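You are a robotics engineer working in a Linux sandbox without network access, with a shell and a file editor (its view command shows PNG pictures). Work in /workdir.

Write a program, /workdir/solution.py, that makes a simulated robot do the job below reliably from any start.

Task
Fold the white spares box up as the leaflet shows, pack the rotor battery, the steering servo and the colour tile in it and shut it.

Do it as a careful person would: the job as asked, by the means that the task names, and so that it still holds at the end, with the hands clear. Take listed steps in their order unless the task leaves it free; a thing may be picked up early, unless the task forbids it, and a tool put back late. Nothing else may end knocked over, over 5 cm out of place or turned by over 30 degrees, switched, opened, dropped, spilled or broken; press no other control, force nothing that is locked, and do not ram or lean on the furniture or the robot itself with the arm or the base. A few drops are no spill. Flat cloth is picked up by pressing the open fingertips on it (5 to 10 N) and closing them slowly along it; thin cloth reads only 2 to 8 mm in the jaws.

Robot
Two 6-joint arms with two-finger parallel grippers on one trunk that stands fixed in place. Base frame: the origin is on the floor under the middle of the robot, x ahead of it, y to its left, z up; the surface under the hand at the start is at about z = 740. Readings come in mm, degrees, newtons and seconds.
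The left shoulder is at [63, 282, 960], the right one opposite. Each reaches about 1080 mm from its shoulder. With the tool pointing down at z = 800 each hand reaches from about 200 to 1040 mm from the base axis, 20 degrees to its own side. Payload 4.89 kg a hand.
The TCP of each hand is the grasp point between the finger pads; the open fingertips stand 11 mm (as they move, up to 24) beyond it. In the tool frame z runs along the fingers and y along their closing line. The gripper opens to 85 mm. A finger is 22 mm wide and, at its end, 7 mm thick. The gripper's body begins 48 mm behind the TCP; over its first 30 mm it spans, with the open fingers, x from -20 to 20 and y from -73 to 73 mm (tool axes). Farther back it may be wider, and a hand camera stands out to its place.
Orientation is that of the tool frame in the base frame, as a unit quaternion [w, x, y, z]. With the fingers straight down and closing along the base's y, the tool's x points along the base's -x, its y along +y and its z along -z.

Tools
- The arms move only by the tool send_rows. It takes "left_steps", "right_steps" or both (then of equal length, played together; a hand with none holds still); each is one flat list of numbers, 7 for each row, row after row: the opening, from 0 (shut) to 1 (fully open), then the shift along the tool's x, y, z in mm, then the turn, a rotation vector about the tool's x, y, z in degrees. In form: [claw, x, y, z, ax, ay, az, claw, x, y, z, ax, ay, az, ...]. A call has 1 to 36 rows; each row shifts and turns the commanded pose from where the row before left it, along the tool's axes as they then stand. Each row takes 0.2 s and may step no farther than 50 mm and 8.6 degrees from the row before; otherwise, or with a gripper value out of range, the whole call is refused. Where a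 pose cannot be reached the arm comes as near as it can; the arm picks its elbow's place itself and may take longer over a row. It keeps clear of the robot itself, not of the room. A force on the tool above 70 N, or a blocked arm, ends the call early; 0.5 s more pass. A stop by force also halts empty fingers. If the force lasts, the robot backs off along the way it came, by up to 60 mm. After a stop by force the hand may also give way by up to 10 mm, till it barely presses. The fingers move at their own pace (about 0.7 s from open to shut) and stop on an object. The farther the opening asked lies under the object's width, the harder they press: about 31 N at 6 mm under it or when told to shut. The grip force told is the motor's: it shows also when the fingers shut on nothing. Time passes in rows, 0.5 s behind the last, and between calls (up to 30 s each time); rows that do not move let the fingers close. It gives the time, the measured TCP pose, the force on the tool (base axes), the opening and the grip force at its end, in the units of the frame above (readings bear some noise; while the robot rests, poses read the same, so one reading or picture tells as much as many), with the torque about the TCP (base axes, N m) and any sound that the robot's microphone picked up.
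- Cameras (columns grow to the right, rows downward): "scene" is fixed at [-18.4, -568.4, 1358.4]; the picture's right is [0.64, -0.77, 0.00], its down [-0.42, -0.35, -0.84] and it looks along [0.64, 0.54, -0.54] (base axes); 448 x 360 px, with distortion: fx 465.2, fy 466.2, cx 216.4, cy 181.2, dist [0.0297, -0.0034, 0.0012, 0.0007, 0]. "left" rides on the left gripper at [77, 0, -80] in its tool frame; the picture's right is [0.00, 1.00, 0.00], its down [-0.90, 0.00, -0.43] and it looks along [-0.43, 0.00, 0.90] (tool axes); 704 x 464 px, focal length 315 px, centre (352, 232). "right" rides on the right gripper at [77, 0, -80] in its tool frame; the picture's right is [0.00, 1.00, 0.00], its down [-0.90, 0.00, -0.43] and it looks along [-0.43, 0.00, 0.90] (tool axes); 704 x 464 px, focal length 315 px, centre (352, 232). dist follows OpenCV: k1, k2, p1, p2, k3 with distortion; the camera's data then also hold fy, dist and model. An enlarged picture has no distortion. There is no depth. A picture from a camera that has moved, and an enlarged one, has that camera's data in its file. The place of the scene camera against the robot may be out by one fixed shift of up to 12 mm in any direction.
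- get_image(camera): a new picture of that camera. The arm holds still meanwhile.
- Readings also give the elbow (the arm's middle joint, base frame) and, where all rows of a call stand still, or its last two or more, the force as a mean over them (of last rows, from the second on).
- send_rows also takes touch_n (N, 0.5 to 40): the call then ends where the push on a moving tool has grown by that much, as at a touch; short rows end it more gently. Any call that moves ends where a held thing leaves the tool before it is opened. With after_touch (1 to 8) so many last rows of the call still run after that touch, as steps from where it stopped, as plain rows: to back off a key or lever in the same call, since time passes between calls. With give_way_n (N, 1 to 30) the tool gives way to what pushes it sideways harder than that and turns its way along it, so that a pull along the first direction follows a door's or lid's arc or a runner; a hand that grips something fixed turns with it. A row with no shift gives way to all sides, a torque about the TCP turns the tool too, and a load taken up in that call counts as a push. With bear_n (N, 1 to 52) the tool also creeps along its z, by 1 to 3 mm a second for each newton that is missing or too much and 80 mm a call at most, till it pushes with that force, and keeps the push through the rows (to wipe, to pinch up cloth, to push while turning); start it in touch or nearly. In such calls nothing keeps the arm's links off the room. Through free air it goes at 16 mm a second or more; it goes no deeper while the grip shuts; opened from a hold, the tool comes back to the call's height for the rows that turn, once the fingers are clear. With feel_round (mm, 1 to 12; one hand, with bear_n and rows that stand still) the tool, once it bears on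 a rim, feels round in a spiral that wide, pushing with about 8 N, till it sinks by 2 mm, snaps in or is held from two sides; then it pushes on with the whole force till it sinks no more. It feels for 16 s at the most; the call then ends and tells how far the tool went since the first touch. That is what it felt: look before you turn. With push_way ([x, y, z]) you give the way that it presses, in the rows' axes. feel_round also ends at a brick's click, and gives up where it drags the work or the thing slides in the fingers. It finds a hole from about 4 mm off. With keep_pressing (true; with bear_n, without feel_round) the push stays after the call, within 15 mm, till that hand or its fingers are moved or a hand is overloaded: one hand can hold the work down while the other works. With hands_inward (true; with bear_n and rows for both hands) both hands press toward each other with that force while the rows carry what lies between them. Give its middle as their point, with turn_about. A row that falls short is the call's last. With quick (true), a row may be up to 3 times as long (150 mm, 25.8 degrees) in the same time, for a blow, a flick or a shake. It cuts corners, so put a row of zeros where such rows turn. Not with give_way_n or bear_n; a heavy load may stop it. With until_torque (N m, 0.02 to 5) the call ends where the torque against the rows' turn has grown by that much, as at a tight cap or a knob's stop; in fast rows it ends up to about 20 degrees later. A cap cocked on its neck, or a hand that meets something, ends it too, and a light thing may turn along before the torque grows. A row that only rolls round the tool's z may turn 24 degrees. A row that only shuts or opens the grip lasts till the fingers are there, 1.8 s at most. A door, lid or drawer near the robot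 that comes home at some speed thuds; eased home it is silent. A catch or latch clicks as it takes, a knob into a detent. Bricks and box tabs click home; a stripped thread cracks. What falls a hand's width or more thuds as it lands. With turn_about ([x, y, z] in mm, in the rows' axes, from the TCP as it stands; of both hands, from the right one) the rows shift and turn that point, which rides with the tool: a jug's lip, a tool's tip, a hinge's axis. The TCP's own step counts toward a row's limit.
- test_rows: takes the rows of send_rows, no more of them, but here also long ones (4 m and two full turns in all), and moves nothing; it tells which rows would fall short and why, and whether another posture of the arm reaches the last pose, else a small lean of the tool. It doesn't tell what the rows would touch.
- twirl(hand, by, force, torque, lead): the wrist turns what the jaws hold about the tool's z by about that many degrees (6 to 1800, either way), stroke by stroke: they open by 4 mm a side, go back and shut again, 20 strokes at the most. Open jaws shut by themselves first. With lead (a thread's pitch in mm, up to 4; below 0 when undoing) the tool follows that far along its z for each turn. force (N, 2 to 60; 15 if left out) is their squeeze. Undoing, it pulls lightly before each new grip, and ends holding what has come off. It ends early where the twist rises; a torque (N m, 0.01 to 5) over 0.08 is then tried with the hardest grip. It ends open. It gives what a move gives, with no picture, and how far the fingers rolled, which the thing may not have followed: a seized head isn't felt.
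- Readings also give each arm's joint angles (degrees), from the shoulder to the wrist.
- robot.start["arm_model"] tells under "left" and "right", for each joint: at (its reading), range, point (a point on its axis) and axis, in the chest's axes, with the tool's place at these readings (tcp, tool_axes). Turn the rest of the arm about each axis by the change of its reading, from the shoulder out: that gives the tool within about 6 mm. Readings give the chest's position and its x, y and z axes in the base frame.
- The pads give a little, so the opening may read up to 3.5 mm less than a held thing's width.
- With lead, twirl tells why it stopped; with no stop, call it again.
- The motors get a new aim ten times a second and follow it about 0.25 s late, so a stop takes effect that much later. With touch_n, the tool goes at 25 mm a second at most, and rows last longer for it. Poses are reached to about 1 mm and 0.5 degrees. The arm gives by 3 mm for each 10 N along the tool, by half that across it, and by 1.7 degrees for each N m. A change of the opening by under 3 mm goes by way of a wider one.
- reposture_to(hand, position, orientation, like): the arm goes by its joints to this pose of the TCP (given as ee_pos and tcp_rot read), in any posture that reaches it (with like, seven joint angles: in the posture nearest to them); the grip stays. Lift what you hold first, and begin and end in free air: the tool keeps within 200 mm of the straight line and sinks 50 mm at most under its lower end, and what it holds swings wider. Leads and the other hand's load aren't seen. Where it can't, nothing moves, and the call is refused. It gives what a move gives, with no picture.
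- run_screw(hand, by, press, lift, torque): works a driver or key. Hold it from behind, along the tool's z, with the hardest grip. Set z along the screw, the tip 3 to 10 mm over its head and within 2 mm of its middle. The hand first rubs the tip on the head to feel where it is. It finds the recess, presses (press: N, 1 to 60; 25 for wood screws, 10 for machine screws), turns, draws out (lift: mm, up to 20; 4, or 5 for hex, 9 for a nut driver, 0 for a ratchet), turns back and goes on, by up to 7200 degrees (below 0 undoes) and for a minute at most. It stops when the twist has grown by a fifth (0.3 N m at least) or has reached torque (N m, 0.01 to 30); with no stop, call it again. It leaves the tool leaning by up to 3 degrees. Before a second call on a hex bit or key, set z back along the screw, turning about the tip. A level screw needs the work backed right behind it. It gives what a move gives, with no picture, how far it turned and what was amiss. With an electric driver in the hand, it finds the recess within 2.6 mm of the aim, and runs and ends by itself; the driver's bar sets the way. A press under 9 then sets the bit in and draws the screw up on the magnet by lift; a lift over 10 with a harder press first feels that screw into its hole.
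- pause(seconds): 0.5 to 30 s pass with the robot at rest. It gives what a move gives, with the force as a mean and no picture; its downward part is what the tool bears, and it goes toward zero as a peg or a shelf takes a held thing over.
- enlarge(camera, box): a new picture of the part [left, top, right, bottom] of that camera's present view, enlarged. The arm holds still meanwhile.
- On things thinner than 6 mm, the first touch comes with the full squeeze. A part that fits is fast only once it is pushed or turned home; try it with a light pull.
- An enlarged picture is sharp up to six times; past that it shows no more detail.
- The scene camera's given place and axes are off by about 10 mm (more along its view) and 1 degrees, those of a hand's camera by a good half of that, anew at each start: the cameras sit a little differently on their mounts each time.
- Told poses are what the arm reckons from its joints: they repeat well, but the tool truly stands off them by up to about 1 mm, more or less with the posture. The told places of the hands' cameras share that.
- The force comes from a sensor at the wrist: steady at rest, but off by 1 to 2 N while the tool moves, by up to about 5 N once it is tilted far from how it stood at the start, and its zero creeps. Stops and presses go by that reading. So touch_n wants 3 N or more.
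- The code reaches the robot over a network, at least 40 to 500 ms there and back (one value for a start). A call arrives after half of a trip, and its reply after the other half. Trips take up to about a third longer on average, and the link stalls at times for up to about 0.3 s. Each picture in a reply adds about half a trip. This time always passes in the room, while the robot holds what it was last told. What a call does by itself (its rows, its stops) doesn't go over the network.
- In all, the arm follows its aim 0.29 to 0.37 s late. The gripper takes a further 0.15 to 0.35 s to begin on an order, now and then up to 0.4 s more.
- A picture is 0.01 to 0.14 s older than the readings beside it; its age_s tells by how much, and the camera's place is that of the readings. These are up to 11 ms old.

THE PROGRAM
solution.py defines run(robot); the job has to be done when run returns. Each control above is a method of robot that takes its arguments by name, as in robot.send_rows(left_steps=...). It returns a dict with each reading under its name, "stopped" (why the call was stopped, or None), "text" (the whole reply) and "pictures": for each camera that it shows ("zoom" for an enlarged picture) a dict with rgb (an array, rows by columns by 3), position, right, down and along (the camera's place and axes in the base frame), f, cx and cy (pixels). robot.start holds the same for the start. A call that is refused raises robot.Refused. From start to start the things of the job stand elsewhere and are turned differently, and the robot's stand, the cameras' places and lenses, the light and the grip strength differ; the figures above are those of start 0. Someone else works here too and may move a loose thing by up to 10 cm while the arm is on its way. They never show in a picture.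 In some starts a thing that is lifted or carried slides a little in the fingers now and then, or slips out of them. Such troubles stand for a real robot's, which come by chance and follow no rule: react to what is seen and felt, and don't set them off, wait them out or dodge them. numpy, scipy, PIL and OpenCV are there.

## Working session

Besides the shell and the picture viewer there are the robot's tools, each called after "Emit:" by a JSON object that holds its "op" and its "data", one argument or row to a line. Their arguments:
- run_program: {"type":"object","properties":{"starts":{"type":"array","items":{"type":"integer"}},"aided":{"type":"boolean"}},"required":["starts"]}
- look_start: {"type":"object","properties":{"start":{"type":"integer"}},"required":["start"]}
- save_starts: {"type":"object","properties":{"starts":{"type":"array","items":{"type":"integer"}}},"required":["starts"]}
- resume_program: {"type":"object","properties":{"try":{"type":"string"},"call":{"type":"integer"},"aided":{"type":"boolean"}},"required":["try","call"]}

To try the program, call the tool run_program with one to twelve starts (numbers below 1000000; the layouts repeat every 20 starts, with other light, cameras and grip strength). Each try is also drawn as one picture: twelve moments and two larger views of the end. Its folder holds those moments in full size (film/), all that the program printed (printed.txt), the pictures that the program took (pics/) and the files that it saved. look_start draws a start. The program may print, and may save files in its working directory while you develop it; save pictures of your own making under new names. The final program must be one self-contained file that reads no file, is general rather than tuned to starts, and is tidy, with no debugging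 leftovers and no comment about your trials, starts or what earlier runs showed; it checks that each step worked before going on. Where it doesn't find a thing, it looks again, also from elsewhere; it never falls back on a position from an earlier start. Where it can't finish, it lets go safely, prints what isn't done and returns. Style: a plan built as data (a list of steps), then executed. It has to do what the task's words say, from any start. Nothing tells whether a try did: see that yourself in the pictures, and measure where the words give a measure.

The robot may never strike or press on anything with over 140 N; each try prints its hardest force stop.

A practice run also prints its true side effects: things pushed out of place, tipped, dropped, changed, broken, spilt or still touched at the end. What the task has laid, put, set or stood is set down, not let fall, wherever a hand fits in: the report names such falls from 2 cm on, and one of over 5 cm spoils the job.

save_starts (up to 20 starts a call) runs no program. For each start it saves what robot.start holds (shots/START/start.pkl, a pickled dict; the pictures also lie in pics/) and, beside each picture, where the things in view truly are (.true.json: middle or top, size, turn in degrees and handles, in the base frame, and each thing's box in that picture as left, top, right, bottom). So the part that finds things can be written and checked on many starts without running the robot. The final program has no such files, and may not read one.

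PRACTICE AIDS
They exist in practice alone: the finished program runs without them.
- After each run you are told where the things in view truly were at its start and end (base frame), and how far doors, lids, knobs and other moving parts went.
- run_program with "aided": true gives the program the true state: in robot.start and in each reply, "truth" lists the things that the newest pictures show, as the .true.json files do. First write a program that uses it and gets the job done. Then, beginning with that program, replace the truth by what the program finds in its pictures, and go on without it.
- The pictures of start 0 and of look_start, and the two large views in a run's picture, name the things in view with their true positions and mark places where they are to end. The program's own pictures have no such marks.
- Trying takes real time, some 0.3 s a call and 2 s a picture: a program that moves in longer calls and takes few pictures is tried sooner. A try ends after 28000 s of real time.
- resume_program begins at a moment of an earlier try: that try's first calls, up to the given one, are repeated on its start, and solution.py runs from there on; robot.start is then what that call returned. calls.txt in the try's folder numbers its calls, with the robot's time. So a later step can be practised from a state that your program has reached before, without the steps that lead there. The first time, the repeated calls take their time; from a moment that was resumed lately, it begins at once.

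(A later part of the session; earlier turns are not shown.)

Emit:
{"op": "run_program", "data": {
  "starts": [20,22,27,29,30],
  "aided": true
}}

```text
start 20: the program ran to its end; ended at 682 s after 333 calls; force stops 0; side effects: none; picture: runs/036_start20/film.png
truly, at the start (base frame, mm): white spares box middle [482.0, 30.0, 741.0], turned -157.0 degrees; rotor battery middle [551.0, 303.0, 750.0], turned 151.0 degrees; white spares box inside top [483.0, 28.0, 743.0], turned -157.0 degrees; steering servo middle [646.0, 236.0, 750.0], turned -63.0 degrees; colour tile middle [600.0, -392.0, 749.0], turned -68.0 degrees; white spares box lid flap middle [588.0, -219.0, 741.0], turned to 0.0 degrees (shut 90.0, open 0.0); white spares box lid middle [555.0, -141.0, 741.0], turned to -0.0 degrees (shut 90.0, open 0.0); white spares box left lid wing middle [657.0, -100.0, 741.0], turned to 0.0 degrees (shut 90.0, open 0.0); white spares box right lid wing middle [455.0, -186.0, 741.0], turned to 0.0 degrees (shut 90.0, open 0.0); white spares box back wall middle [520.0, -58.0, 741.0], turned to -0.0 degrees (shut 90.0, open 0.0); white spares box left back ear middle [630.0, -10.0, 741.0], turned to 0.0 degrees (shut 90.0, open 0.0); white spares box right back ear middle [409.0, -104.0, 741.0], turned to 0.0 degrees (shut 90.0, open 0.0); white spares box left front ear middle [554.0, 166.0, 741.0], turned to -0.0 degrees (shut 90.0, open 0.0); white spares box left side middle [593.0, 77.0, 741.0], turned to 0.0 degrees (shut 90.0, open 0.0); leaflet middle [867.0, 60.0, 873.0], turned -99.0 degrees; white spares box right side middle [372.0, -17.0, 741.0], turned to 0.0 degrees (shut 90.0, open 0.0)
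truly, at the end (base frame, mm): white spares box middle [500.0, 34.0, 741.0], turned -169.0 degrees; white spares box inside top [500.0, 32.0, 743.0], turned -169.0 degrees; white spares box wall top middle [487.0, 101.0, 789.0], turned to 89.4 degrees (shut 90.0, open 0.0); white spares box front wall middle [486.0, 105.0, 765.0], turned to 89.4 degrees (shut 90.0, open 0.0); white spares box inner wall middle [487.0, 98.0, 765.0], turned to 89.7 degrees (shut 90.0, open 0.0); white spares box lid flap middle [489.0, 91.0, 764.0], turned to 98.8 degrees (shut 90.0, open 0.0); white spares box lid middle [501.0, 30.0, 785.0], turned to 92.1 degrees (shut 90.0, open 0.0); white spares box back wall middle [514.0, -36.0, 765.0], turned to 90.5 degrees (shut 90.0, open 0.0); white spares box right back ear middle [444.0, -46.0, 765.0], turned to 90.0 degrees (shut 90.0, open 0.0); white spares box right lid wing middle [409.0, 14.0, 768.0], turned to 87.7 degrees (shut 90.0, open 0.0); white spares box right side middle [405.0, 15.0, 765.0], turned to 89.4 degrees (shut 90.0, open 0.0); white spares box left side middle [595.0, 53.0, 765.0], turned to 89.4 degrees (shut 90.0, open 0.0)
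truly, parts that move: white spares box lid flap turns from 90 (shut) to 0 (open) degrees: 0 at the start, 0 to 168.2 on the way, 98.8 at the end; white spares box lid turns from 90 (shut) to 0 (open) degrees: -0 at the start, -0.2 to 92.1 on the way, 92.1 at the end; white spares box left lid wing turns from 90 (shut) to 0 (open) degrees: 0 at the start, 0 to 94.3 on the way, 87.7 at the end; white spares box right lid wing turns from 90 (shut) to 0 (open) degrees: 0 at the start, 0 to 97.8 on the way, 87.7 at the end; white spares box back wall turns from 90 (shut) to 0 (open) degrees: -0 at the start, -0.2 to 90.5 on the way, 90.5 at the end; white spares box left back ear turns from 90 (shut) to 0 (open) degrees: 0 at the start, -73.1 to 141.8 on the way, 90 at the end; white spares box right back ear turns from 90 (shut) to 0 (open) degrees: 0 at the start, -76.6 to 142.6 on the way, 90 at the end; white spares box left front ear turns from 90 (shut) to 0 (open) degrees: -0 at the start, -73.2 to 141.3 on the way, 89.6 at the end
fold the near wing up: it stands at None degrees
END at step 18 {'RS': 89, 'LS': 89, 'RF': 90, 'LF': 90, 'RB': 90, 'LB': 90, 'FW': 89, 'WT': 89, 'IW': 90, 'BW': 90, 'LID': 92, 'FL': 99, 'RW': 88, 'LW': 88}

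start 22: the program ran to its end; ended at 62 s after 38 calls; force stops 0; side effects: none; picture: runs/036_start22/film.png
truly, at the start (base frame, mm): white spares box middle [527.0, 102.0, 741.0], turned 175.0 degrees; rotor battery middle [592.0, 320.0, 750.0], turned 177.0 degrees; white spares box inside top [527.0, 100.0, 743.0], turned 175.0 degrees; steering servo middle [625.0, 439.0, 750.0], turned 89.0 degrees; colour tile middle [619.0, -275.0, 749.0], turned 151.0 degrees; white spares box lid middle [510.0, -83.0, 741.0], turned to -0.0 degrees (shut 90.0, open 0.0); white spares box left lid wing middle [619.0, -96.0, 741.0], turned to 0.0 degrees (shut 90.0, open 0.0); white spares box back wall middle [518.0, 7.0, 741.0], turned to -0.0 degrees (shut 90.0, open 0.0); white spares box left back ear middle [637.0, -4.0, 741.0], turned to 0.0 degrees (shut 90.0, open 0.0); white spares box lid flap middle [502.0, -168.0, 741.0], turned to 0.0 degrees (shut 90.0, open 0.0); white spares box right lid wing middle [400.0, -76.0, 741.0], turned to 0.0 degrees (shut 90.0, open 0.0); white spares box right back ear middle [399.0, 18.0, 741.0], turned to 0.0 degrees (shut 90.0, open 0.0); white spares box left side middle [646.0, 91.0, 741.0], turned to 0.0 degrees (shut 90.0, open 0.0); white spares box inner wall middle [541.0, 250.0, 741.0], turned to 0.0 degrees (shut 90.0, open 0.0); white spares box right side middle [407.0, 113.0, 741.0], turned to 0.0 degrees (shut 90.0, open 0.0); white spares box wall top middle [538.0, 223.0, 741.0], turned to -0.0 degrees (shut 90.0, open 0.0)
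truly, at the end (base frame, mm): white spares box middle [527.0, 102.0, 741.0], turned 175.0 degrees; rotor battery middle [592.0, 320.0, 750.0], turned 177.0 degrees; white spares box inside top [527.0, 100.0, 743.0], turned 175.0 degrees; steering servo middle [625.0, 439.0, 750.0], turned 89.0 degrees; colour tile middle [619.0, -275.0, 749.0], turned 151.0 degrees; white spares box lid flap middle [502.0, -168.0, 741.0], turned to 0.0 degrees (shut 90.0, open 0.0); white spares box lid middle [510.0, -83.0, 741.0], turned to -0.0 degrees (shut 90.0, open 0.0); white spares box right lid wing middle [400.0, -76.0, 741.0], turned to 0.0 degrees (shut 90.0, open 0.0); white spares box left lid wing middle [619.0, -96.0, 741.0], turned to 0.0 degrees (shut 90.0, open 0.0); white spares box inner wall middle [541.0, 250.0, 741.0], turned to 0.0 degrees (shut 90.0, open 0.0); white spares box back wall middle [518.0, 7.0, 741.0], turned to -0.0 degrees (shut 90.0, open 0.0); white spares box wall top middle [538.0, 223.0, 741.0], turned to -0.0 degrees (shut 90.0, open 0.0); white spares box front wall middle [536.0, 197.0, 741.0], turned to -0.0 degrees (shut 90.0, open 0.0); white spares box right back ear middle [399.0, 18.0, 741.0], turned to 0.0 degrees (shut 90.0, open 0.0); white spares box right front ear middle [416.0, 210.0, 741.0], turned to -0.0 degrees (shut 90.0, open 0.0); white spares box left back ear middle [637.0, -4.0, 741.0], turned to 0.0 degrees (shut 90.0, open 0.0)
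truly, parts that move: white spares box lid turns from 90 (shut) to 0 (open) degrees: -0 at the start, -0 to -0 on the way, -0 at the end; white spares box left lid wing turns from 90 (shut) to 0 (open) degrees: 0 at the start, 0 to 0 on the way, 0 at the end; white spares box back wall turns from 90 (shut) to 0 (open) degrees: -0 at the start, -0 to -0 on the way, -0 at the end; white spares box left back ear turns from 90 (shut) to 0 (open) degrees: 0 at the start, 0 to 0 on the way, 0 at the end; white spares box lid flap turns from 90 (shut) to 0 (open) degrees: 0 at the start, 0 to 0 on the way, 0 at the end; white spares box right lid wing turns from 90 (shut) to 0 (open) degrees: 0 at the start, 0 to 0 on the way, 0 at the end; white spares box right back ear turns from 90 (shut) to 0 (open) degrees: 0 at the start, 0 to 0 on the way, 0 at the end; white spares box left side turns from 90 (shut) to 0 (open) degrees: 0 at the start, 0 to 0 on the way, 0 at the end
find the blank and the spares: the pictures of the blank do not agree
find the blank and the spares: the pictures of the blank do not agree
END at step 0 {'RS': 0, 'LS': 0, 'RF': 0, 'LF': 0, 'RB': 0, 'LB': 0, 'FW': 0, 'WT': 0, 'IW': 0, 'BW': 0, 'LID': 0, 'FL': 0, 'RW': 0, 'LW': 0}

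start 27: the program ran to its end; ended at 122 s after 78 calls; force stops 0; side effects: none; picture: runs/036_start27/film.png
truly, at the start (base frame, mm): white spares box middle [409.0, 69.0, 741.0], turned 175.0 degrees; rotor battery middle [368.0, 332.0, 750.0], turned -84.0 degrees; white spares box inside top [408.0, 67.0, 743.0], turned 175.0 degrees; steering servo middle [511.0, 281.0, 750.0], turned -111.0 degrees; colour tile middle [443.0, -335.0, 749.0], turned 31.0 degrees; white spares box left back ear middle [519.0, -36.0, 741.0], turned to 0.0 degrees (shut 90.0, open 0.0); white spares box left lid wing middle [500.0, -128.0, 741.0], turned to 0.0 degrees (shut 90.0, open 0.0); white spares box left side middle [528.0, 58.0, 741.0], turned to 0.0 degrees (shut 90.0, open 0.0); white spares box back wall middle [400.0, -26.0, 741.0], turned to -0.0 degrees (shut 90.0, open 0.0); white spares box lid middle [391.0, -115.0, 741.0], turned to 0.0 degrees (shut 90.0, open 0.0); leaflet middle [778.0, 114.0, 873.0], turned -81.0 degrees; white spares box left front ear middle [537.0, 155.0, 741.0], turned to -0.0 degrees (shut 90.0, open 0.0); white spares box lid flap middle [383.0, -200.0, 741.0], turned to 0.0 degrees (shut 90.0, open 0.0); white spares box inner wall middle [422.0, 217.0, 741.0], turned to 0.0 degrees (shut 90.0, open 0.0); white spares box wall top middle [420.0, 191.0, 741.0], turned to -0.0 degrees (shut 90.0, open 0.0); white spares box front wall middle [417.0, 164.0, 741.0], turned to -0.0 degrees (shut 90.0, open 0.0)
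truly, at the end (base frame, mm): white spares box middle [409.0, 69.0, 741.0], turned 175.0 degrees; white spares box inside top [408.0, 67.0, 743.0], turned 175.0 degrees; steering servo middle [511.0, 281.0, 750.0], turned -111.0 degrees; colour tile middle [443.0, -335.0, 749.0], turned 31.0 degrees; white spares box inner wall middle [422.0, 217.0, 741.0], turned to 0.0 degrees (shut 90.0, open 0.0); white spares box wall top middle [420.0, 191.0, 741.0], turned to -0.0 degrees (shut 90.0, open 0.0); white spares box front wall middle [417.0, 164.0, 741.0], turned to -0.0 degrees (shut 90.0, open 0.0); white spares box right front ear middle [298.0, 177.0, 741.0], turned to -0.0 degrees (shut 90.0, open 0.0); white spares box left front ear middle [537.0, 155.0, 741.0], turned to -0.0 degrees (shut 90.0, open 0.0); white spares box left lid wing middle [500.0, -128.0, 741.0], turned to 0.0 degrees (shut 90.0, open 0.0); white spares box right side middle [289.0, 80.0, 741.0], turned to 0.0 degrees (shut 90.0, open 0.0)
truly, parts that move: white spares box left back ear turns from 90 (shut) to 0 (open) degrees: 0 at the start, 0 to 0 on the way, 0 at the end; white spares box left lid wing turns from 90 (shut) to 0 (open) degrees: 0 at the start, 0 to 0 on the way, 0 at the end; white spares box left side turns from 90 (shut) to 0 (open) degrees: 0 at the start, 0 to 0 on the way, 0 at the end; white spares box back wall turns from 90 (shut) to 0 (open) degrees: -0 at the start, -0 to -0 on the way, -0 at the end; white spares box lid turns from 90 (shut) to 0 (open) degrees: 0 at the start, 0 to 0 on the way, 0 at the end; white spares box left front ear turns from 90 (shut) to 0 (open) degrees: -0 at the start, -0 to -0 on the way, -0 at the end; white spares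 box lid flap turns from 90 (shut) to 0 (open) degrees: 0 at the start, 0 to 0 on the way, 0 at the end; white spares box inner wall turns from 90 (shut) to 0 (open) degrees: 0 at the start, 0 to 0 on the way, 0 at the end
find the blank and the spares: the colour tile was not to be seen
find the blank and the spares: the colour tile was not to be seen
END at step 0 {'RS': 0, 'LS': 0, 'RF': 0, 'LF': 0, 'RB': 0, 'LB': 0, 'FW': 0, 'WT': 0, 'IW': 0, 'BW': 0, 'LID': 0, 'FL': 0, 'RW': 0, 'LW': 0}

start 29: the program ran to its end; ended at 715 s after 329 calls; force stops 0; side effects: none; picture: runs/036_start29/film.png
truly, at the start (base frame, mm): white spares box middle [592.0, 107.0, 741.0], turned -179.0 degrees; rotor battery middle [573.0, 336.0, 750.0], turned -60.0 degrees; white spares box inside top [592.0, 105.0, 743.0], turned -179.0 degrees; steering servo middle [485.0, 327.0, 750.0], turned 16.0 degrees; colour tile middle [651.0, -235.0, 749.0], turned -21.0 degrees; white spares box lid middle [594.0, -79.0, 741.0], turned to -0.0 degrees (shut 90.0, open 0.0); white spares box left lid wing middle [704.0, -81.0, 741.0], turned to 0.0 degrees (shut 90.0, open 0.0); white spares box back wall middle [593.0, 11.0, 741.0], turned to -0.0 degrees (shut 90.0, open 0.0); leaflet middle [856.0, -56.0, 873.0], turned -104.0 degrees; white spares box left back ear middle [713.0, 13.0, 741.0], turned to 0.0 degrees (shut 90.0, open 0.0); white spares box lid flap middle [595.0, -164.0, 741.0], turned to 0.0 degrees (shut 90.0, open 0.0); white spares box right lid wing middle [484.0, -83.0, 741.0], turned to 0.0 degrees (shut 90.0, open 0.0); white spares box inner wall middle [591.0, 255.0, 741.0], turned to 0.0 degrees (shut 90.0, open 0.0); white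 spares box left side middle [712.0, 108.0, 741.0], turned to 0.0 degrees (shut 90.0, open 0.0); white spares box right back ear middle [473.0, 11.0, 741.0], turned to 0.0 degrees (shut 90.0, open 0.0); white spares box wall top middle [591.0, 229.0, 741.0], turned to -0.0 degrees (shut 90.0, open 0.0)
truly, at the end (base frame, mm): white spares box middle [555.0, 100.0, 741.0], turned -175.0 degrees; white spares box inside top [556.0, 98.0, 743.0], turned -175.0 degrees; white spares box wall top middle [549.0, 168.0, 789.0], turned to 88.5 degrees (shut 90.0, open 0.0); white spares box front wall middle [549.0, 171.0, 765.0], turned to 89.4 degrees (shut 90.0, open 0.0); white spares box inner wall middle [549.0, 164.0, 766.0], turned to 90.6 degrees (shut 90.0, open 0.0); white spares box lid flap middle [550.0, 157.0, 765.0], turned to 99.4 degrees (shut 90.0, open 0.0); white spares box lid middle [556.0, 95.0, 786.0], turned to 91.7 degrees (shut 90.0, open 0.0); white spares box back wall middle [562.0, 29.0, 765.0], turned to 90.5 degrees (shut 90.0, open 0.0); white spares box right back ear middle [492.0, 25.0, 765.0], turned to 90.0 degrees (shut 90.0, open 0.0); white spares box right lid wing middle [463.0, 89.0, 768.0], turned to 87.7 degrees (shut 90.0, open 0.0); white spares box right side middle [459.0, 91.0, 765.0], turned to 89.4 degrees (shut 90.0, open 0.0); leaflet middle [856.0, -56.0, 873.0], turned -104.0 degrees; white spares box left side middle [652.0, 109.0, 765.0], turned to 89.4 degrees (shut 90.0, open 0.0)
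truly, parts that move: white spares box lid turns from 90 (shut) to 0 (open) degrees: -0 at the start, -0.2 to 91.7 on the way, 91.7 at the end; white spares box left lid wing turns from 90 (shut) to 0 (open) degrees: 0 at the start, 0 to 93.8 on the way, 87.7 at the end; white spares box back wall turns from 90 (shut) to 0 (open) degrees: -0 at the start, -0.2 to 90.5 on the way, 90.5 at the end; white spares box left back ear turns from 90 (shut) to 0 (open) degrees: 0 at the start, -73.2 to 142.1 on the way, 90 at the end; white spares box lid flap turns from 90 (shut) to 0 (open) degrees: 0 at the start, 0 to 168.9 on the way, 99.4 at the end; white spares box right lid wing turns from 90 (shut) to 0 (open) degrees: 0 at the start, 0 to 93.3 on the way, 87.7 at the end; white spares box inner wall turns from 90 (shut) to 0 (open) degrees: 0 at the start, 0 to 105.1 on the way, 90.6 at the end; white spares box left side turns from 90 (shut) to 0 (open) degrees: 0 at the start, 0 to 159.2 on the way, 89.4 at the end
find the blank and the spares: the pictures of the blank do not agree
END at step 18 {'RS': 89, 'LS': 89, 'RF': 90, 'LF': 90, 'RB': 90, 'LB': 90, 'FW': 89, 'WT': 88, 'IW': 91, 'BW': 90, 'LID': 92, 'FL': 99, 'RW': 88, 'LW': 88}

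start 30: the program ran to its end; ended at 794 s after 344 calls; force stops 0; side effects: none; picture: runs/036_start30/film.png
truly, at the start (base frame, mm): white spares box middle [551.0, 3.0, 741.0], turned 154.0 degrees; rotor battery middle [552.0, 288.0, 750.0], turned 156.0 degrees; white spares box inside top [551.0, 2.0, 743.0], turned 154.0 degrees; steering servo middle [677.0, 375.0, 750.0], turned -45.0 degrees; colour tile middle [618.0, -369.0, 749.0], turned 157.0 degrees; white spares box right front ear middle [486.0, 144.0, 741.0], turned to -0.0 degrees (shut 90.0, open 0.0); white spares box inner wall middle [617.0, 137.0, 741.0], turned to -0.0 degrees (shut 90.0, open 0.0); white spares box wall top middle [605.0, 113.0, 741.0], turned to -0.0 degrees (shut 90.0, open 0.0); white spares box left lid wing middle [567.0, -214.0, 741.0], turned to 0.0 degrees (shut 90.0, open 0.0); white spares box front wall middle [593.0, 89.0, 741.0], turned to -0.0 degrees (shut 90.0, open 0.0); white spares box left back ear middle [618.0, -134.0, 741.0], turned to 0.0 degrees (shut 90.0, open 0.0); white spares box lid middle [470.0, -163.0, 741.0], turned to -0.0 degrees (shut 90.0, open 0.0); white spares box right side middle [444.0, 56.0, 741.0], turned to 0.0 degrees (shut 90.0, open 0.0); white spares box back wall middle [510.0, -82.0, 741.0], turned to -0.0 degrees (shut 90.0, open 0.0); white spares box lid flap middle [432.0, -240.0, 741.0], turned to 0.0 degrees (shut 90.0, open 0.0); white spares box left side middle [659.0, -49.0, 741.0], turned to 0.0 degrees (shut 90.0, open 0.0)
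truly, at the end (base frame, mm): white spares box middle [563.0, 8.0, 741.0], turned 175.0 degrees; rotor battery middle [562.0, 4.0, 753.0], turned 84.0 degrees; white spares box inside top [563.0, 6.0, 743.0], turned 175.0 degrees; steering servo middle [508.0, 5.0, 753.0], turned -7.0 degrees; colour tile middle [615.0, -3.0, 752.0], turned 175.0 degrees; white spares box right lid wing middle [447.0, -118.0, 839.0], turned to 49.3 degrees (shut 90.0, open 0.0); white spares box right side middle [466.0, 17.0, 765.0], turned to 89.3 degrees (shut 90.0, open 0.0); white spares box lid flap middle [548.0, -159.0, 890.0], turned to 99.1 degrees (shut 90.0, open 0.0); white spares box wall top middle [569.0, 76.0, 788.0], turned to 91.1 degrees (shut 90.0, open 0.0); white spares box right back ear middle [486.0, -56.0, 765.0], turned to 85.8 degrees (shut 90.0, open 0.0); white spares box lid middle [550.0, -136.0, 828.0], turned to 8.2 degrees (shut 90.0, open 0.0); white spares box inner wall middle [569.0, 72.0, 765.0], turned to 88.0 degrees (shut 90.0, open 0.0); white spares box front wall middle [569.0, 79.0, 765.0], turned to 89.4 degrees (shut 90.0, open 0.0); white spares box back wall middle [555.0, -80.0, 758.0], turned to 45.2 degrees (shut 90.0, open 0.0); white spares box left back ear middle [627.0, -69.0, 765.0], turned to 85.8 degrees (shut 90.0, open 0.0); white spares box left lid wing middle [653.0, -136.0, 839.0], turned to 52.8 degrees (shut 90.0, open 0.0)
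truly, parts that move: white spares box right front ear turns from 90 (shut) to 0 (open) degrees: -0 at the start, -75.6 to 141.8 on the way, 89.6 at the end; white spares box inner wall turns from 90 (shut) to 0 (open) degrees: -0 at the start, -0 to 100 on the way, 88 at the end; white spares box wall top turns from 90 (shut) to 0 (open) degrees: -0 at the start, -0.1 to 98.2 on the way, 91.1 at the end; white spares box left lid wing turns from 90 (shut) to 0 (open) degrees: 0 at the start, 0 to 93.9 on the way, 52.8 at the end; white spares box front wall turns from 90 (shut) to 0 (open) degrees: -0 at the start, -0 to 90.9 on the way, 89.4 at the end; white spares box left back ear turns from 90 (shut) to 0 (open) degrees: 0 at the start, -74.8 to 142.7 on the way, 85.8 at the end; white spares box lid turns from 90 (shut) to 0 (open) degrees: -0 at the start, -0.3 to 20.6 on the way, 8.2 at the end; white spares box right side turns from 90 (shut) to 0 (open) degrees: 0 at the start, 0 to 159.9 on the way, 89.3 at the end
fold the far wing up: it stands at None degrees
shut the lid with its wings and flap inside: the back wall is not up
shut the lid with its wings and flap inside: the back wall is not up
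END at step 17 {'RS': 89, 'LS': 89, 'RF': 90, 'LF': 90, 'RB': 86, 'LB': 86, 'FW': 89, 'WT': 91, 'IW': 88, 'BW': 45, 'LID': 8, 'FL': 99, 'RW': 49, 'LW': 53}
```

```bash
cd /workdir; ls; wc -l src/*.py; cat src/a_base.py src/b_vision.py
```

```text
build.py
e.py
geo.py
lib.py
mont.py
pics
prim.py
rect.py
runs
shots
show.py
solution.py
src
start0
v
  160 src/a_base.py
  251 src/b_vision.py
  110 src/c_arms.py
  367 src/d_job.py
  381 src/e_steps.py
   89 src/z_dbg.py
 1358 total
"""Fold a mailer box from its flat blank, pack three spares in it and shut it.

Box frame: the origin lies on the table under the middle of the box's floor,
v points to the front wall, u along the front wall away from the robot, z up.
Lengths are in mm, angles in degrees and forces in newtons.
"""
import math
from collections import namedtuple

import cv2
import numpy as np
from scipy.optimize import least_squares
from scipy.spatial.transform import Rotation

HANDS = ('left', 'right')
U, V, Z = np.eye(3)
TABLE_Z = 740.0


class Trouble(Exception):
    """A step did not come out as it should."""


def require(condition, complaint):
    if not condition:
        raise Trouble(complaint)


def sind(a):
    return np.sin(np.radians(a))


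def cosd(a):
    return np.cos(np.radians(a))


def turn(axis, degrees):
    return Rotation.from_rotvec(np.asarray(axis, float) * np.radians(degrees)).as_matrix()


def wrap(angle, period=360):
    return (angle + period / 2) % period - period / 2


def point(u, v, z=0.0):
    return np.array([u, v, z], float)


def at_height(p, z):
    return point(p[0], p[1], z)


class Frame:
    """A place and a heading on the table."""

    def __init__(self, x, y, yaw):
        self.x, self.y, self.yaw = float(x), float(y), float(yaw)
        self.origin = point(x, y, TABLE_Z)
        self.axes = turn(Z, yaw)

    def world(self, points):
        return self.origin + np.asarray(points, float) @ self.axes.T

    def local(self, points):
        return (np.asarray(points, float) - self.origin) @ self.axes

    def moved(self, du, dv, dyaw=0.0):
        x, y, _ = self.world((du, dv, 0))
        return Frame(x, y, self.yaw + dyaw)

    def toward(self, other, share):
        return Frame(*(np.array([self.x, self.y, self.yaw]) * (1 - share)
                       + np.array([other.x, other.y, other.yaw]) * share))

    def gap(self, other):
        """About how far the two frames put the same thing apart."""
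        return math.hypot(self.x - other.x, self.y - other.y) + 2 * abs(self.yaw - other.yaw)


BASE = Frame(0, 0, 0)


# ---------------------------------------------------------------- the box

CARD = 3.0
WALL_HEIGHT = 50.0


class Panel(namedtuple('Panel', 'hinge out up length cut')):
    """A panel that lies along out when flat and along up when folded square.

    cut gives the ends of a cut edge of it, each as (from the hinge, along the hinge).
    """

    def along(self, angle):
        return cosd(angle) * self.out + sind(angle) * self.up

    def outside(self, angle):
        return self.along(angle - 90)

    def face(self, angle, radius):
        return self.hinge + radius * self.along(angle) + CARD / 2 * self.outside(angle)

    def cut_edge(self, angle):
        radius, aside = np.linspace(*self.cut, 40).T
        return self.hinge + np.outer(radius, self.along(angle)) + np.outer(aside, np.abs(np.cross(self.out, self.up)))


FAR, NEAR, FRONT, BACK = 1, -1, 1, -1
SIDES = {s: Panel(point(96.5 * s, -25, 1.5), s * U, Z, 45.5, ((46, -40), (46, 20))) for s in (FAR, NEAR)}
EARS = {(s, e): Panel(point(96.5 * s, 68.4 * e, 24), e * V, -s * U, 54, ((12, 21.7), (34, 21.7)))
        for s in (FAR, NEAR) for e in (FRONT, BACK)}
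WINGS = {s: Panel(point(92 * s, -203, 1.5), s * U, Z, 39, ((38.6, -22), (38.6, 30))) for s in (FAR, NEAR)}
FLAP = Panel(point(0, -251.7, 1.5), -V, Z, 38.5, ((37.8, -65), (37.8, 65)))
FRONT_WALL = Panel(point(0, 71.5, 1.5), V, Z, 47.1, None)
BACK_WALL = Panel(point(0, -71.5, 1.5), -V, Z, 47.1, None)


def lid_panel(wall, lid):
    """The lid's frame with the back wall and the lid at these angles: hinge, length axis, inner normal."""
    hinge = BACK_WALL.hinge + BACK_WALL.length * BACK_WALL.along(wall)
    return hinge, BACK_WALL.along(wall + lid), BACK_WALL.along(wall + lid + 90)


def raised_wing(side, wall, lid):
    """A wing with the lid off the table; its hinge point is 92 mm along the lid."""
    hinge, along, inward = lid_panel(wall, lid)
    return Panel(hinge + 92 * along + 92 * side * U, side * U, inward, 39, None)


# Edges of the half with u > 0 that show against the table, from front to back: (height, start, end).
EDGES = {
    'flat front': [(3, (0, 169.9), (32, 169.9)), (3, (38, 172.8), (67, 172.8)), (3, (73, 169.8), (88, 169.8)),
                   (3, (90.3, 167.5), (92.7, 131.5))],
    'flat sides': [(3, (101, 127.7), (129, 127.7)), (3, (131.7, 125.6), (139.5, 109.6)),
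                   (3, (140.5, 104), (140.5, 73)), (3, (142.5, 65), (142.5, -65)),
                   (3, (140.7, -72), (140.7, -100)), (3, (140.1, -103.6), (132.1, -120.1)),
                   (3, (130, -122.4), (114, -122.4))],
    'flat wings': [(3, (130.6, -171), (130.6, -227)), (3, (128.9, -230), (95.9, -242.7))],
    'flat flap': [(3, (86.1, -253.7), (76, -287.6)), (3, (73, -289.5), (0, -289.5))],
    'front rim': [(50, (0, 71.7), (90, 71.7))],
    'side rims': [(47.5, (97, 60), (97, -60))],
}
BLANK = ('flat front', 'flat sides', 'flat wings', 'flat flap')
HALF_OUTLINE = [(0, 172), (90, 172), (95, 128), (131, 128), (141, 107), (142, -102), (131, -122), (95, -123),
                (118, -142), (131, -167), (131, -229), (92, -245), (86, -251), (75, -290), (0, -290)]
OUTLINE = np.array([point(u, v) for u, v in HALF_OUTLINE] + [point(-u, v) for u, v in HALF_OUTLINE[-2:0:-1]])


def edge_points(names, spacing=5.0):
    """Points along the named edges of both halves, with their outward normals."""
    points, normals = [], []
    for z, a, b in (edge for name in names for edge in EDGES[name]):
        a, b = point(*a, z), point(*b, z)
        length = np.linalg.norm(b - a)
        count = max(2, round(length / spacing))
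        for mirror in ((1, 1, 1), (-1, 1, 1)):
            points += [(a + (b - a) * (k + 0.5) / count) * mirror for k in range(count)]
            normals += [np.cross(Z, b - a) / length * mirror] * count
    return np.array(points), np.array(normals)


# ---------------------------------------------------------------- seeing

def blueness(rgb):
    return (rgb[..., 2] - rgb[..., 0]) / (rgb[..., 2] + rgb[..., 0] + 10)


def grid(us, vs, z):
    return np.stack(np.broadcast_arrays(us[None, :], vs[:, None], float(z)), -1)


class View:
    """A picture with its camera; mount is the correction to the told camera pose (shift, turn)."""

    def __init__(self, picture, mount=None):
        self.picture = picture
        self.rgb = np.asarray(picture['rgb'], np.float32)
        self.mount = np.zeros(6) if mount is None else mount
        sample = self.rgb[::3, ::3]
        hue = blueness(sample)
        table = (hue > 0.12) & (hue < 0.42)
        self.table_hue, self.table_red = (np.median(hue[table]), np.median(sample[table][:, 0])) if table.any() else (0.2, 60)
        card = self.is_card(sample)
        self.card_hue = np.median(hue[card]) if card.any() else self.table_hue - 0.25

    def is_table(self, rgb):
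        return np.abs(blueness(rgb) - self.table_hue) < 0.09

    def is_card(self, rgb):
        return (np.abs(blueness(rgb) - self.table_hue + 0.28) < 0.15) & (rgb[..., 0] > 1.3 * self.table_red)

    def camera(self):
        told = np.array([self.picture[k] for k in ('right', 'down', 'along')], float).T
        axes = told @ Rotation.from_rotvec(np.radians(self.mount[3:])).as_matrix()
        return np.array(self.picture['position'], float) + told @ self.mount[:3], axes

    def project(self, points):
        place, axes = self.camera()
        q = (points - place) @ axes
        depth = np.maximum(q[..., 2], 1e-3)
        x, y = q[..., 0] / depth, q[..., 1] / depth
        pic = self.picture
        if pic.get('dist') is not None:
            k1, k2, p1, p2, k3 = pic['dist']
            r2 = np.minimum(x * x + y * y, 2.0)
            k = 1 + r2 * (k1 + r2 * (k2 + r2 * k3))
            x, y = (x * k + 2 * p1 * x * y + p2 * (r2 + 2 * x * x),
                    y * k + 2 * p2 * x * y + p1 * (r2 + 2 * y * y))
        return np.stack([pic['cx'] + pic['f'] * x - 0.5, pic['cy'] + (pic.get('fy') or pic['f']) * y - 0.5], -1)

    def unproject(self, pixels, heights):
        """Where the rays of a hand camera's pixels are at these heights over the table."""
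        place, axes = self.camera()
        pic = self.picture
        rays = np.c_[(pixels + 0.5 - (pic['cx'], pic['cy'])) / pic['f'], np.ones(len(pixels))] @ axes.T
        return place + rays * ((TABLE_Z + heights - place[2]) / rays[:, 2])[:, None]

    def colours(self, points):
        """The colours at a grid of world points; NaN outside the picture."""
        pixels = np.clip(self.project(points), -9, 9999).astype(np.float32)
        return cv2.remap(self.rgb, pixels[..., 0], pixels[..., 1], cv2.INTER_LINEAR,
                         borderMode=cv2.BORDER_CONSTANT, borderValue=(math.nan,) * 3)


def match_box(view, guess, names, shift, swing, cell=3.0, aside=7.0):
    """Searches round the guess for the pose with card inside and table outside the named edges."""
    points, normals = edge_points(names, 9.0)
    n, middle = int(shift / cell), int((shift + 330) / cell)
    axis = np.arange(-middle, middle + 1) * cell
    layers = {}
    for z in set(points[:, 2]):
        rgb = view.colours(guess.world(grid(axis, axis, z)))
        layers[z] = view.is_card(rgb), view.is_table(rgb)
    best = (-1.0, guess)
    for yaw in sorted(np.arange(-swing, swing + 1, 2.0), key=abs):
        inner, outer = (np.rint((points + sign * aside * normals) @ turn(Z, yaw).T / cell).astype(int) + middle - n
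                        for sign in (-1, 1))
        score = np.zeros((2 * n + 1, 2 * n + 1), np.float32)
        for z, (i, j, _), (k, m, _) in zip(points[:, 2], inner, outer):
            card, table = layers[z]
            score += card[j:j + 2 * n + 1, i:i + 2 * n + 1] & table[m:m + 2 * n + 1, k:k + 2 * n + 1]
        score = cv2.GaussianBlur(score, (0, 0), 1.2) / len(points)
        row, column = np.unravel_index(score.argmax(), score.shape)
        if score[row, column] > best[0]:
            best = (score[row, column], guess.moved((column - n) * cell, (row - n) * cell, yaw))
    return best


def find_edges(view, frame, points, normals, reach):
    """Seeks the step from card to table near each point; gives the pixels and the points that have one."""
    step, half = 0.25, 10
    along = np.arange(-reach - 2 * half * step, reach + 2 * half * step + 1e-6, step)
    rgb = view.colours(frame.world(points[:, None] + along[None, :, None] * normals[:, None]))
    seen = np.isfinite(rgb).all((1, 2))
    rgb = np.nan_to_num(rgb)
    fall = -np.gradient(cv2.GaussianBlur(rgb[..., 0], (19, 1), 3), axis=1)
    smooth = cv2.blur(rgb, (half + 1, 1))
    inner, outer = np.roll(smooth, half + 3, 1), np.roll(smooth, -half - 3, 1)
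    fits = (blueness(outer) - blueness(inner) > 0.12) & (inner[..., 0] > 1.3 * outer[..., 0] + 5)
    score = (fall * fits)[:, 2 * half:-2 * half]
    best = score.argmax(1) + 2 * half
    a, b, c = (fall[np.arange(len(points)), best + k] for k in (-1, 0, 1))
    found = seen & (score.max(1) > 0) & (b >= a) & (b >= c)
    shift = along[best] + step * (a - c) / (2 * np.minimum(a - 2 * b + c, -1e-6))
    return view.project(frame.world(points + shift[:, None] * normals))[found], points[found], normals[found]


def edge_errors(view, frame, pixels, points, normals):
    """How far the found edges lie outside the modelled ones."""
    return ((frame.local(view.unproject(pixels, points[:, 2])) - points) * normals).sum(1)


def fit_box(views, guess, names, mounts=()):
    """Fits the box's pose, and the given camera mounts in place, to the edges in the views.

    Gives None unless every view bears the result out both along and across the box.
    """
    points, normals = edge_points(names)

    def unpack(x):
        for k, mount in enumerate(mounts):
            mount[:] = x[3 + 6 * k:9 + 6 * k]
        return guess.moved(*x[:3])

    def errors(x):
        frame = unpack(x)
        return np.concatenate([edge_errors(view, frame, *edges) for view, edges in zip(views, found)] + [x * doubt])

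    doubt = np.r_[0.02, 0.02, 0.05, [0.1, 0.1, 0.1, 1, 1, 1] * len(mounts)]
    x = np.concatenate([np.zeros(3), *mounts])
    for reach in (16, 8, 4, 2.5) if mounts else (9, 4, 2.5):
        found = [find_edges(view, unpack(x), points, normals, reach) for view in views]
        x = least_squares(errors, x, loss='soft_l1' if reach > 5 else 'cauchy', f_scale=reach / 5).x
    frame = unpack(x)
    for view, edges in zip(views, found):
        agreeing = np.abs(edges[2][np.abs(edge_errors(view, frame, *edges)) < 2.0])
        if min((agreeing[:, 0] > 0.8).sum(), (agreeing[:, 1] > 0.8).sum()) < 8:
            return None
    return frame


def edge_angle(view, frame, edge_at, angles):
    """The angle at which edge_at(angle) lies on the brown line of a cut edge, or None if at none."""
    rgb = view.colours(frame.world(np.array([edge_at(a) for a in angles])))
    brown = np.clip(view.card_hue - np.nan_to_num(blueness(rgb), nan=1.0), 0, 0.2).mean(1)
    best = brown.argmax()
    return float(angles[best]) if brown[best] > 0.03 + np.median(brown) else None


def table_shows(view, frame, us, vs, z=0.0):
    """Whether the bare table is seen through this patch of the box frame."""
    return view.is_table(view.colours(frame.world(grid(np.linspace(*us, 20), np.linspace(*vs, 20), z)))).mean() > 0.7


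def deep_blue(view, rgb):
    return blueness(rgb) > view.table_hue + 0.16


def orange(view, rgb):
    return (blueness(rgb) < view.card_hue - 0.3) & (np.abs(rgb[..., 1] / (rgb[..., 0] + 1) - 0.5) < 0.2)


def green(view, rgb):
    return rgb[..., 1] > 1.2 * np.maximum(rgb[..., 0], rgb[..., 2]) + 3


def coloured(view, rgb):
    return green(view, rgb) | deep_blue(view, rgb) | (blueness(rgb) < view.card_hue - 0.3)


def black(view, rgb):
    return (rgb.max(-1) < 0.9 * view.table_red) & (blueness(rgb) < view.table_hue - 0.1)


def grey(view, rgb):
    return (blueness(rgb) < view.table_hue - 0.1) & (rgb[..., 0] > 0.9 * view.table_red)


# A mark is a patch by which a spare is known: its colour, a colour that must show in it, its height,
# whether it covers the spare's sides too, and its size. The second mark is for a spare that has tipped over.
Mark = namedtuple('Mark', 'colour telltale height solid size')
Spare = namedtuple('Spare', 'name length width marks spot yaw')
BATTERY = Spare('rotor battery', 75, 35, (Mark(deep_blue, deep_blue, 19, True, (74, 34)),
                                          Mark(deep_blue, deep_blue, 34, True, (74, 20))), (0, -6), -90)
SERVO = Spare('steering servo', 54, 42, (Mark(orange, orange, 20, False, (35, 21)),
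                                         Mark(black, black, 19, True, (44, 38))), (-53, -8), 0)
TILE = Spare('colour tile', 50, 50, (Mark(coloured, green, 18, False, (42, 42)),
                                     Mark(grey, grey, 17, True, (50, 50))), (53, -8), 0)
SPARES = (BATTERY, SERVO, TILE)


def find_mark(view, mark, around, span, bottom=0.0):
    """The place and long axis of the patch that fits the mark best within span of a place, or None."""
    xs, ys = (np.arange(c - span, c + span + 1.0) for c in (around.x, around.y))
    top = bottom + mark.height
    rgb = view.colours(BASE.world(grid(xs, ys, top)))
    mask = cv2.medianBlur(mark.colour(view, rgb).astype(np.uint8), 3)
    _, labels, boxes, _ = cv2.connectedComponentsWithStats(cv2.dilate(mask, np.ones((5, 5), np.uint8)))
    camera = BASE.local(view.camera()[0]) - (xs[0], ys[0], 0)
    best = (7.0, None)
    for label, (left, upper, width, height, area) in enumerate(boxes):
        window = np.s_[upper:upper + height, left:left + width]
        if label == 0 or area < 400 or max(width, height) > 130:
            continue
        patch = (labels[window] == label) & (mask[window] > 0)
        if (patch & mark.telltale(view, rgb[window])).sum() < 40:
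            continue
        hull = (cv2.convexHull(cv2.findNonZero(patch.astype(np.uint8)))[:, 0] + (left, upper)).astype(np.float32)
        if mark.solid:
            foot = camera[:2] + (hull - camera[:2]) * (camera[2] - bottom - 2) / (camera[2] - top)
            area, hull = cv2.intersectConvexConvex(hull, foot.astype(np.float32))
            if area < 300:
                continue
        (x, y), (a, b), yaw = cv2.minAreaRect(hull)
        misfit = max(abs(max(a, b) + 1 - mark.size[0]), abs(min(a, b) + 1 - mark.size[1]))
        if misfit < best[0]:
            best = (misfit, Frame(xs[0] + x, ys[0] + y, wrap(yaw + 90 * (b > a), 180)))
    return best[1]


class TableMap:
    """Where the table lies bare, and how far each place is from its rim and from what stands on it."""
    CELL = 3.0
    XS, YS = np.arange(100, 1100, CELL), np.arange(-750, 750, CELL)

    def __init__(self, views, box, spares):
        cells = BASE.world(grid(self.XS, self.YS, 0))
        bare = np.any([view.is_table(view.colours(cells)) for view in views], 0).astype(np.uint8)
        bare = cv2.morphologyEx(bare, cv2.MORPH_OPEN, np.ones((3, 3), np.uint8))
        loose = cv2.fillPoly(np.zeros_like(bare), [self.index(box.world(OUTLINE))], 1)
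        for spare in spares:
            cv2.circle(loose, tuple(self.index(spare.origin).tolist()), int(42 / self.CELL), 1, -1)
        loose = cv2.dilate(loose, np.ones((5, 5), np.uint8))
        labels = cv2.connectedComponents(bare | loose)[1]
        bare &= labels == labels[tuple(self.index(box.origin)[::-1])]
        top = cv2.fillConvexPoly(np.zeros_like(bare), cv2.convexHull(cv2.findNonZero(bare)), 1)
        self.inside = self.distance(top) - self.distance(1 - top)
        taken = ((self.inside > 20) & (bare == 0) & (loose == 0)).astype(np.uint8)
        self.clear = self.distance(1 - cv2.morphologyEx(taken, cv2.MORPH_OPEN, np.ones((5, 5), np.uint8)))

    def distance(self, mask):
        return cv2.distanceTransform(mask, cv2.DIST_L2, 5) * self.CELL

    def index(self, points):
        cells = np.rint((np.asarray(points)[..., :2] - (self.XS[0], self.YS[0])) / self.CELL)
        return np.clip(cells, 0, (len(self.XS) - 1, len(self.YS) - 1)).astype(np.int32)

    def read(self, layer, points):
        cells = self.index(points)
        return layer[cells[..., 1], cells[..., 0]]
```

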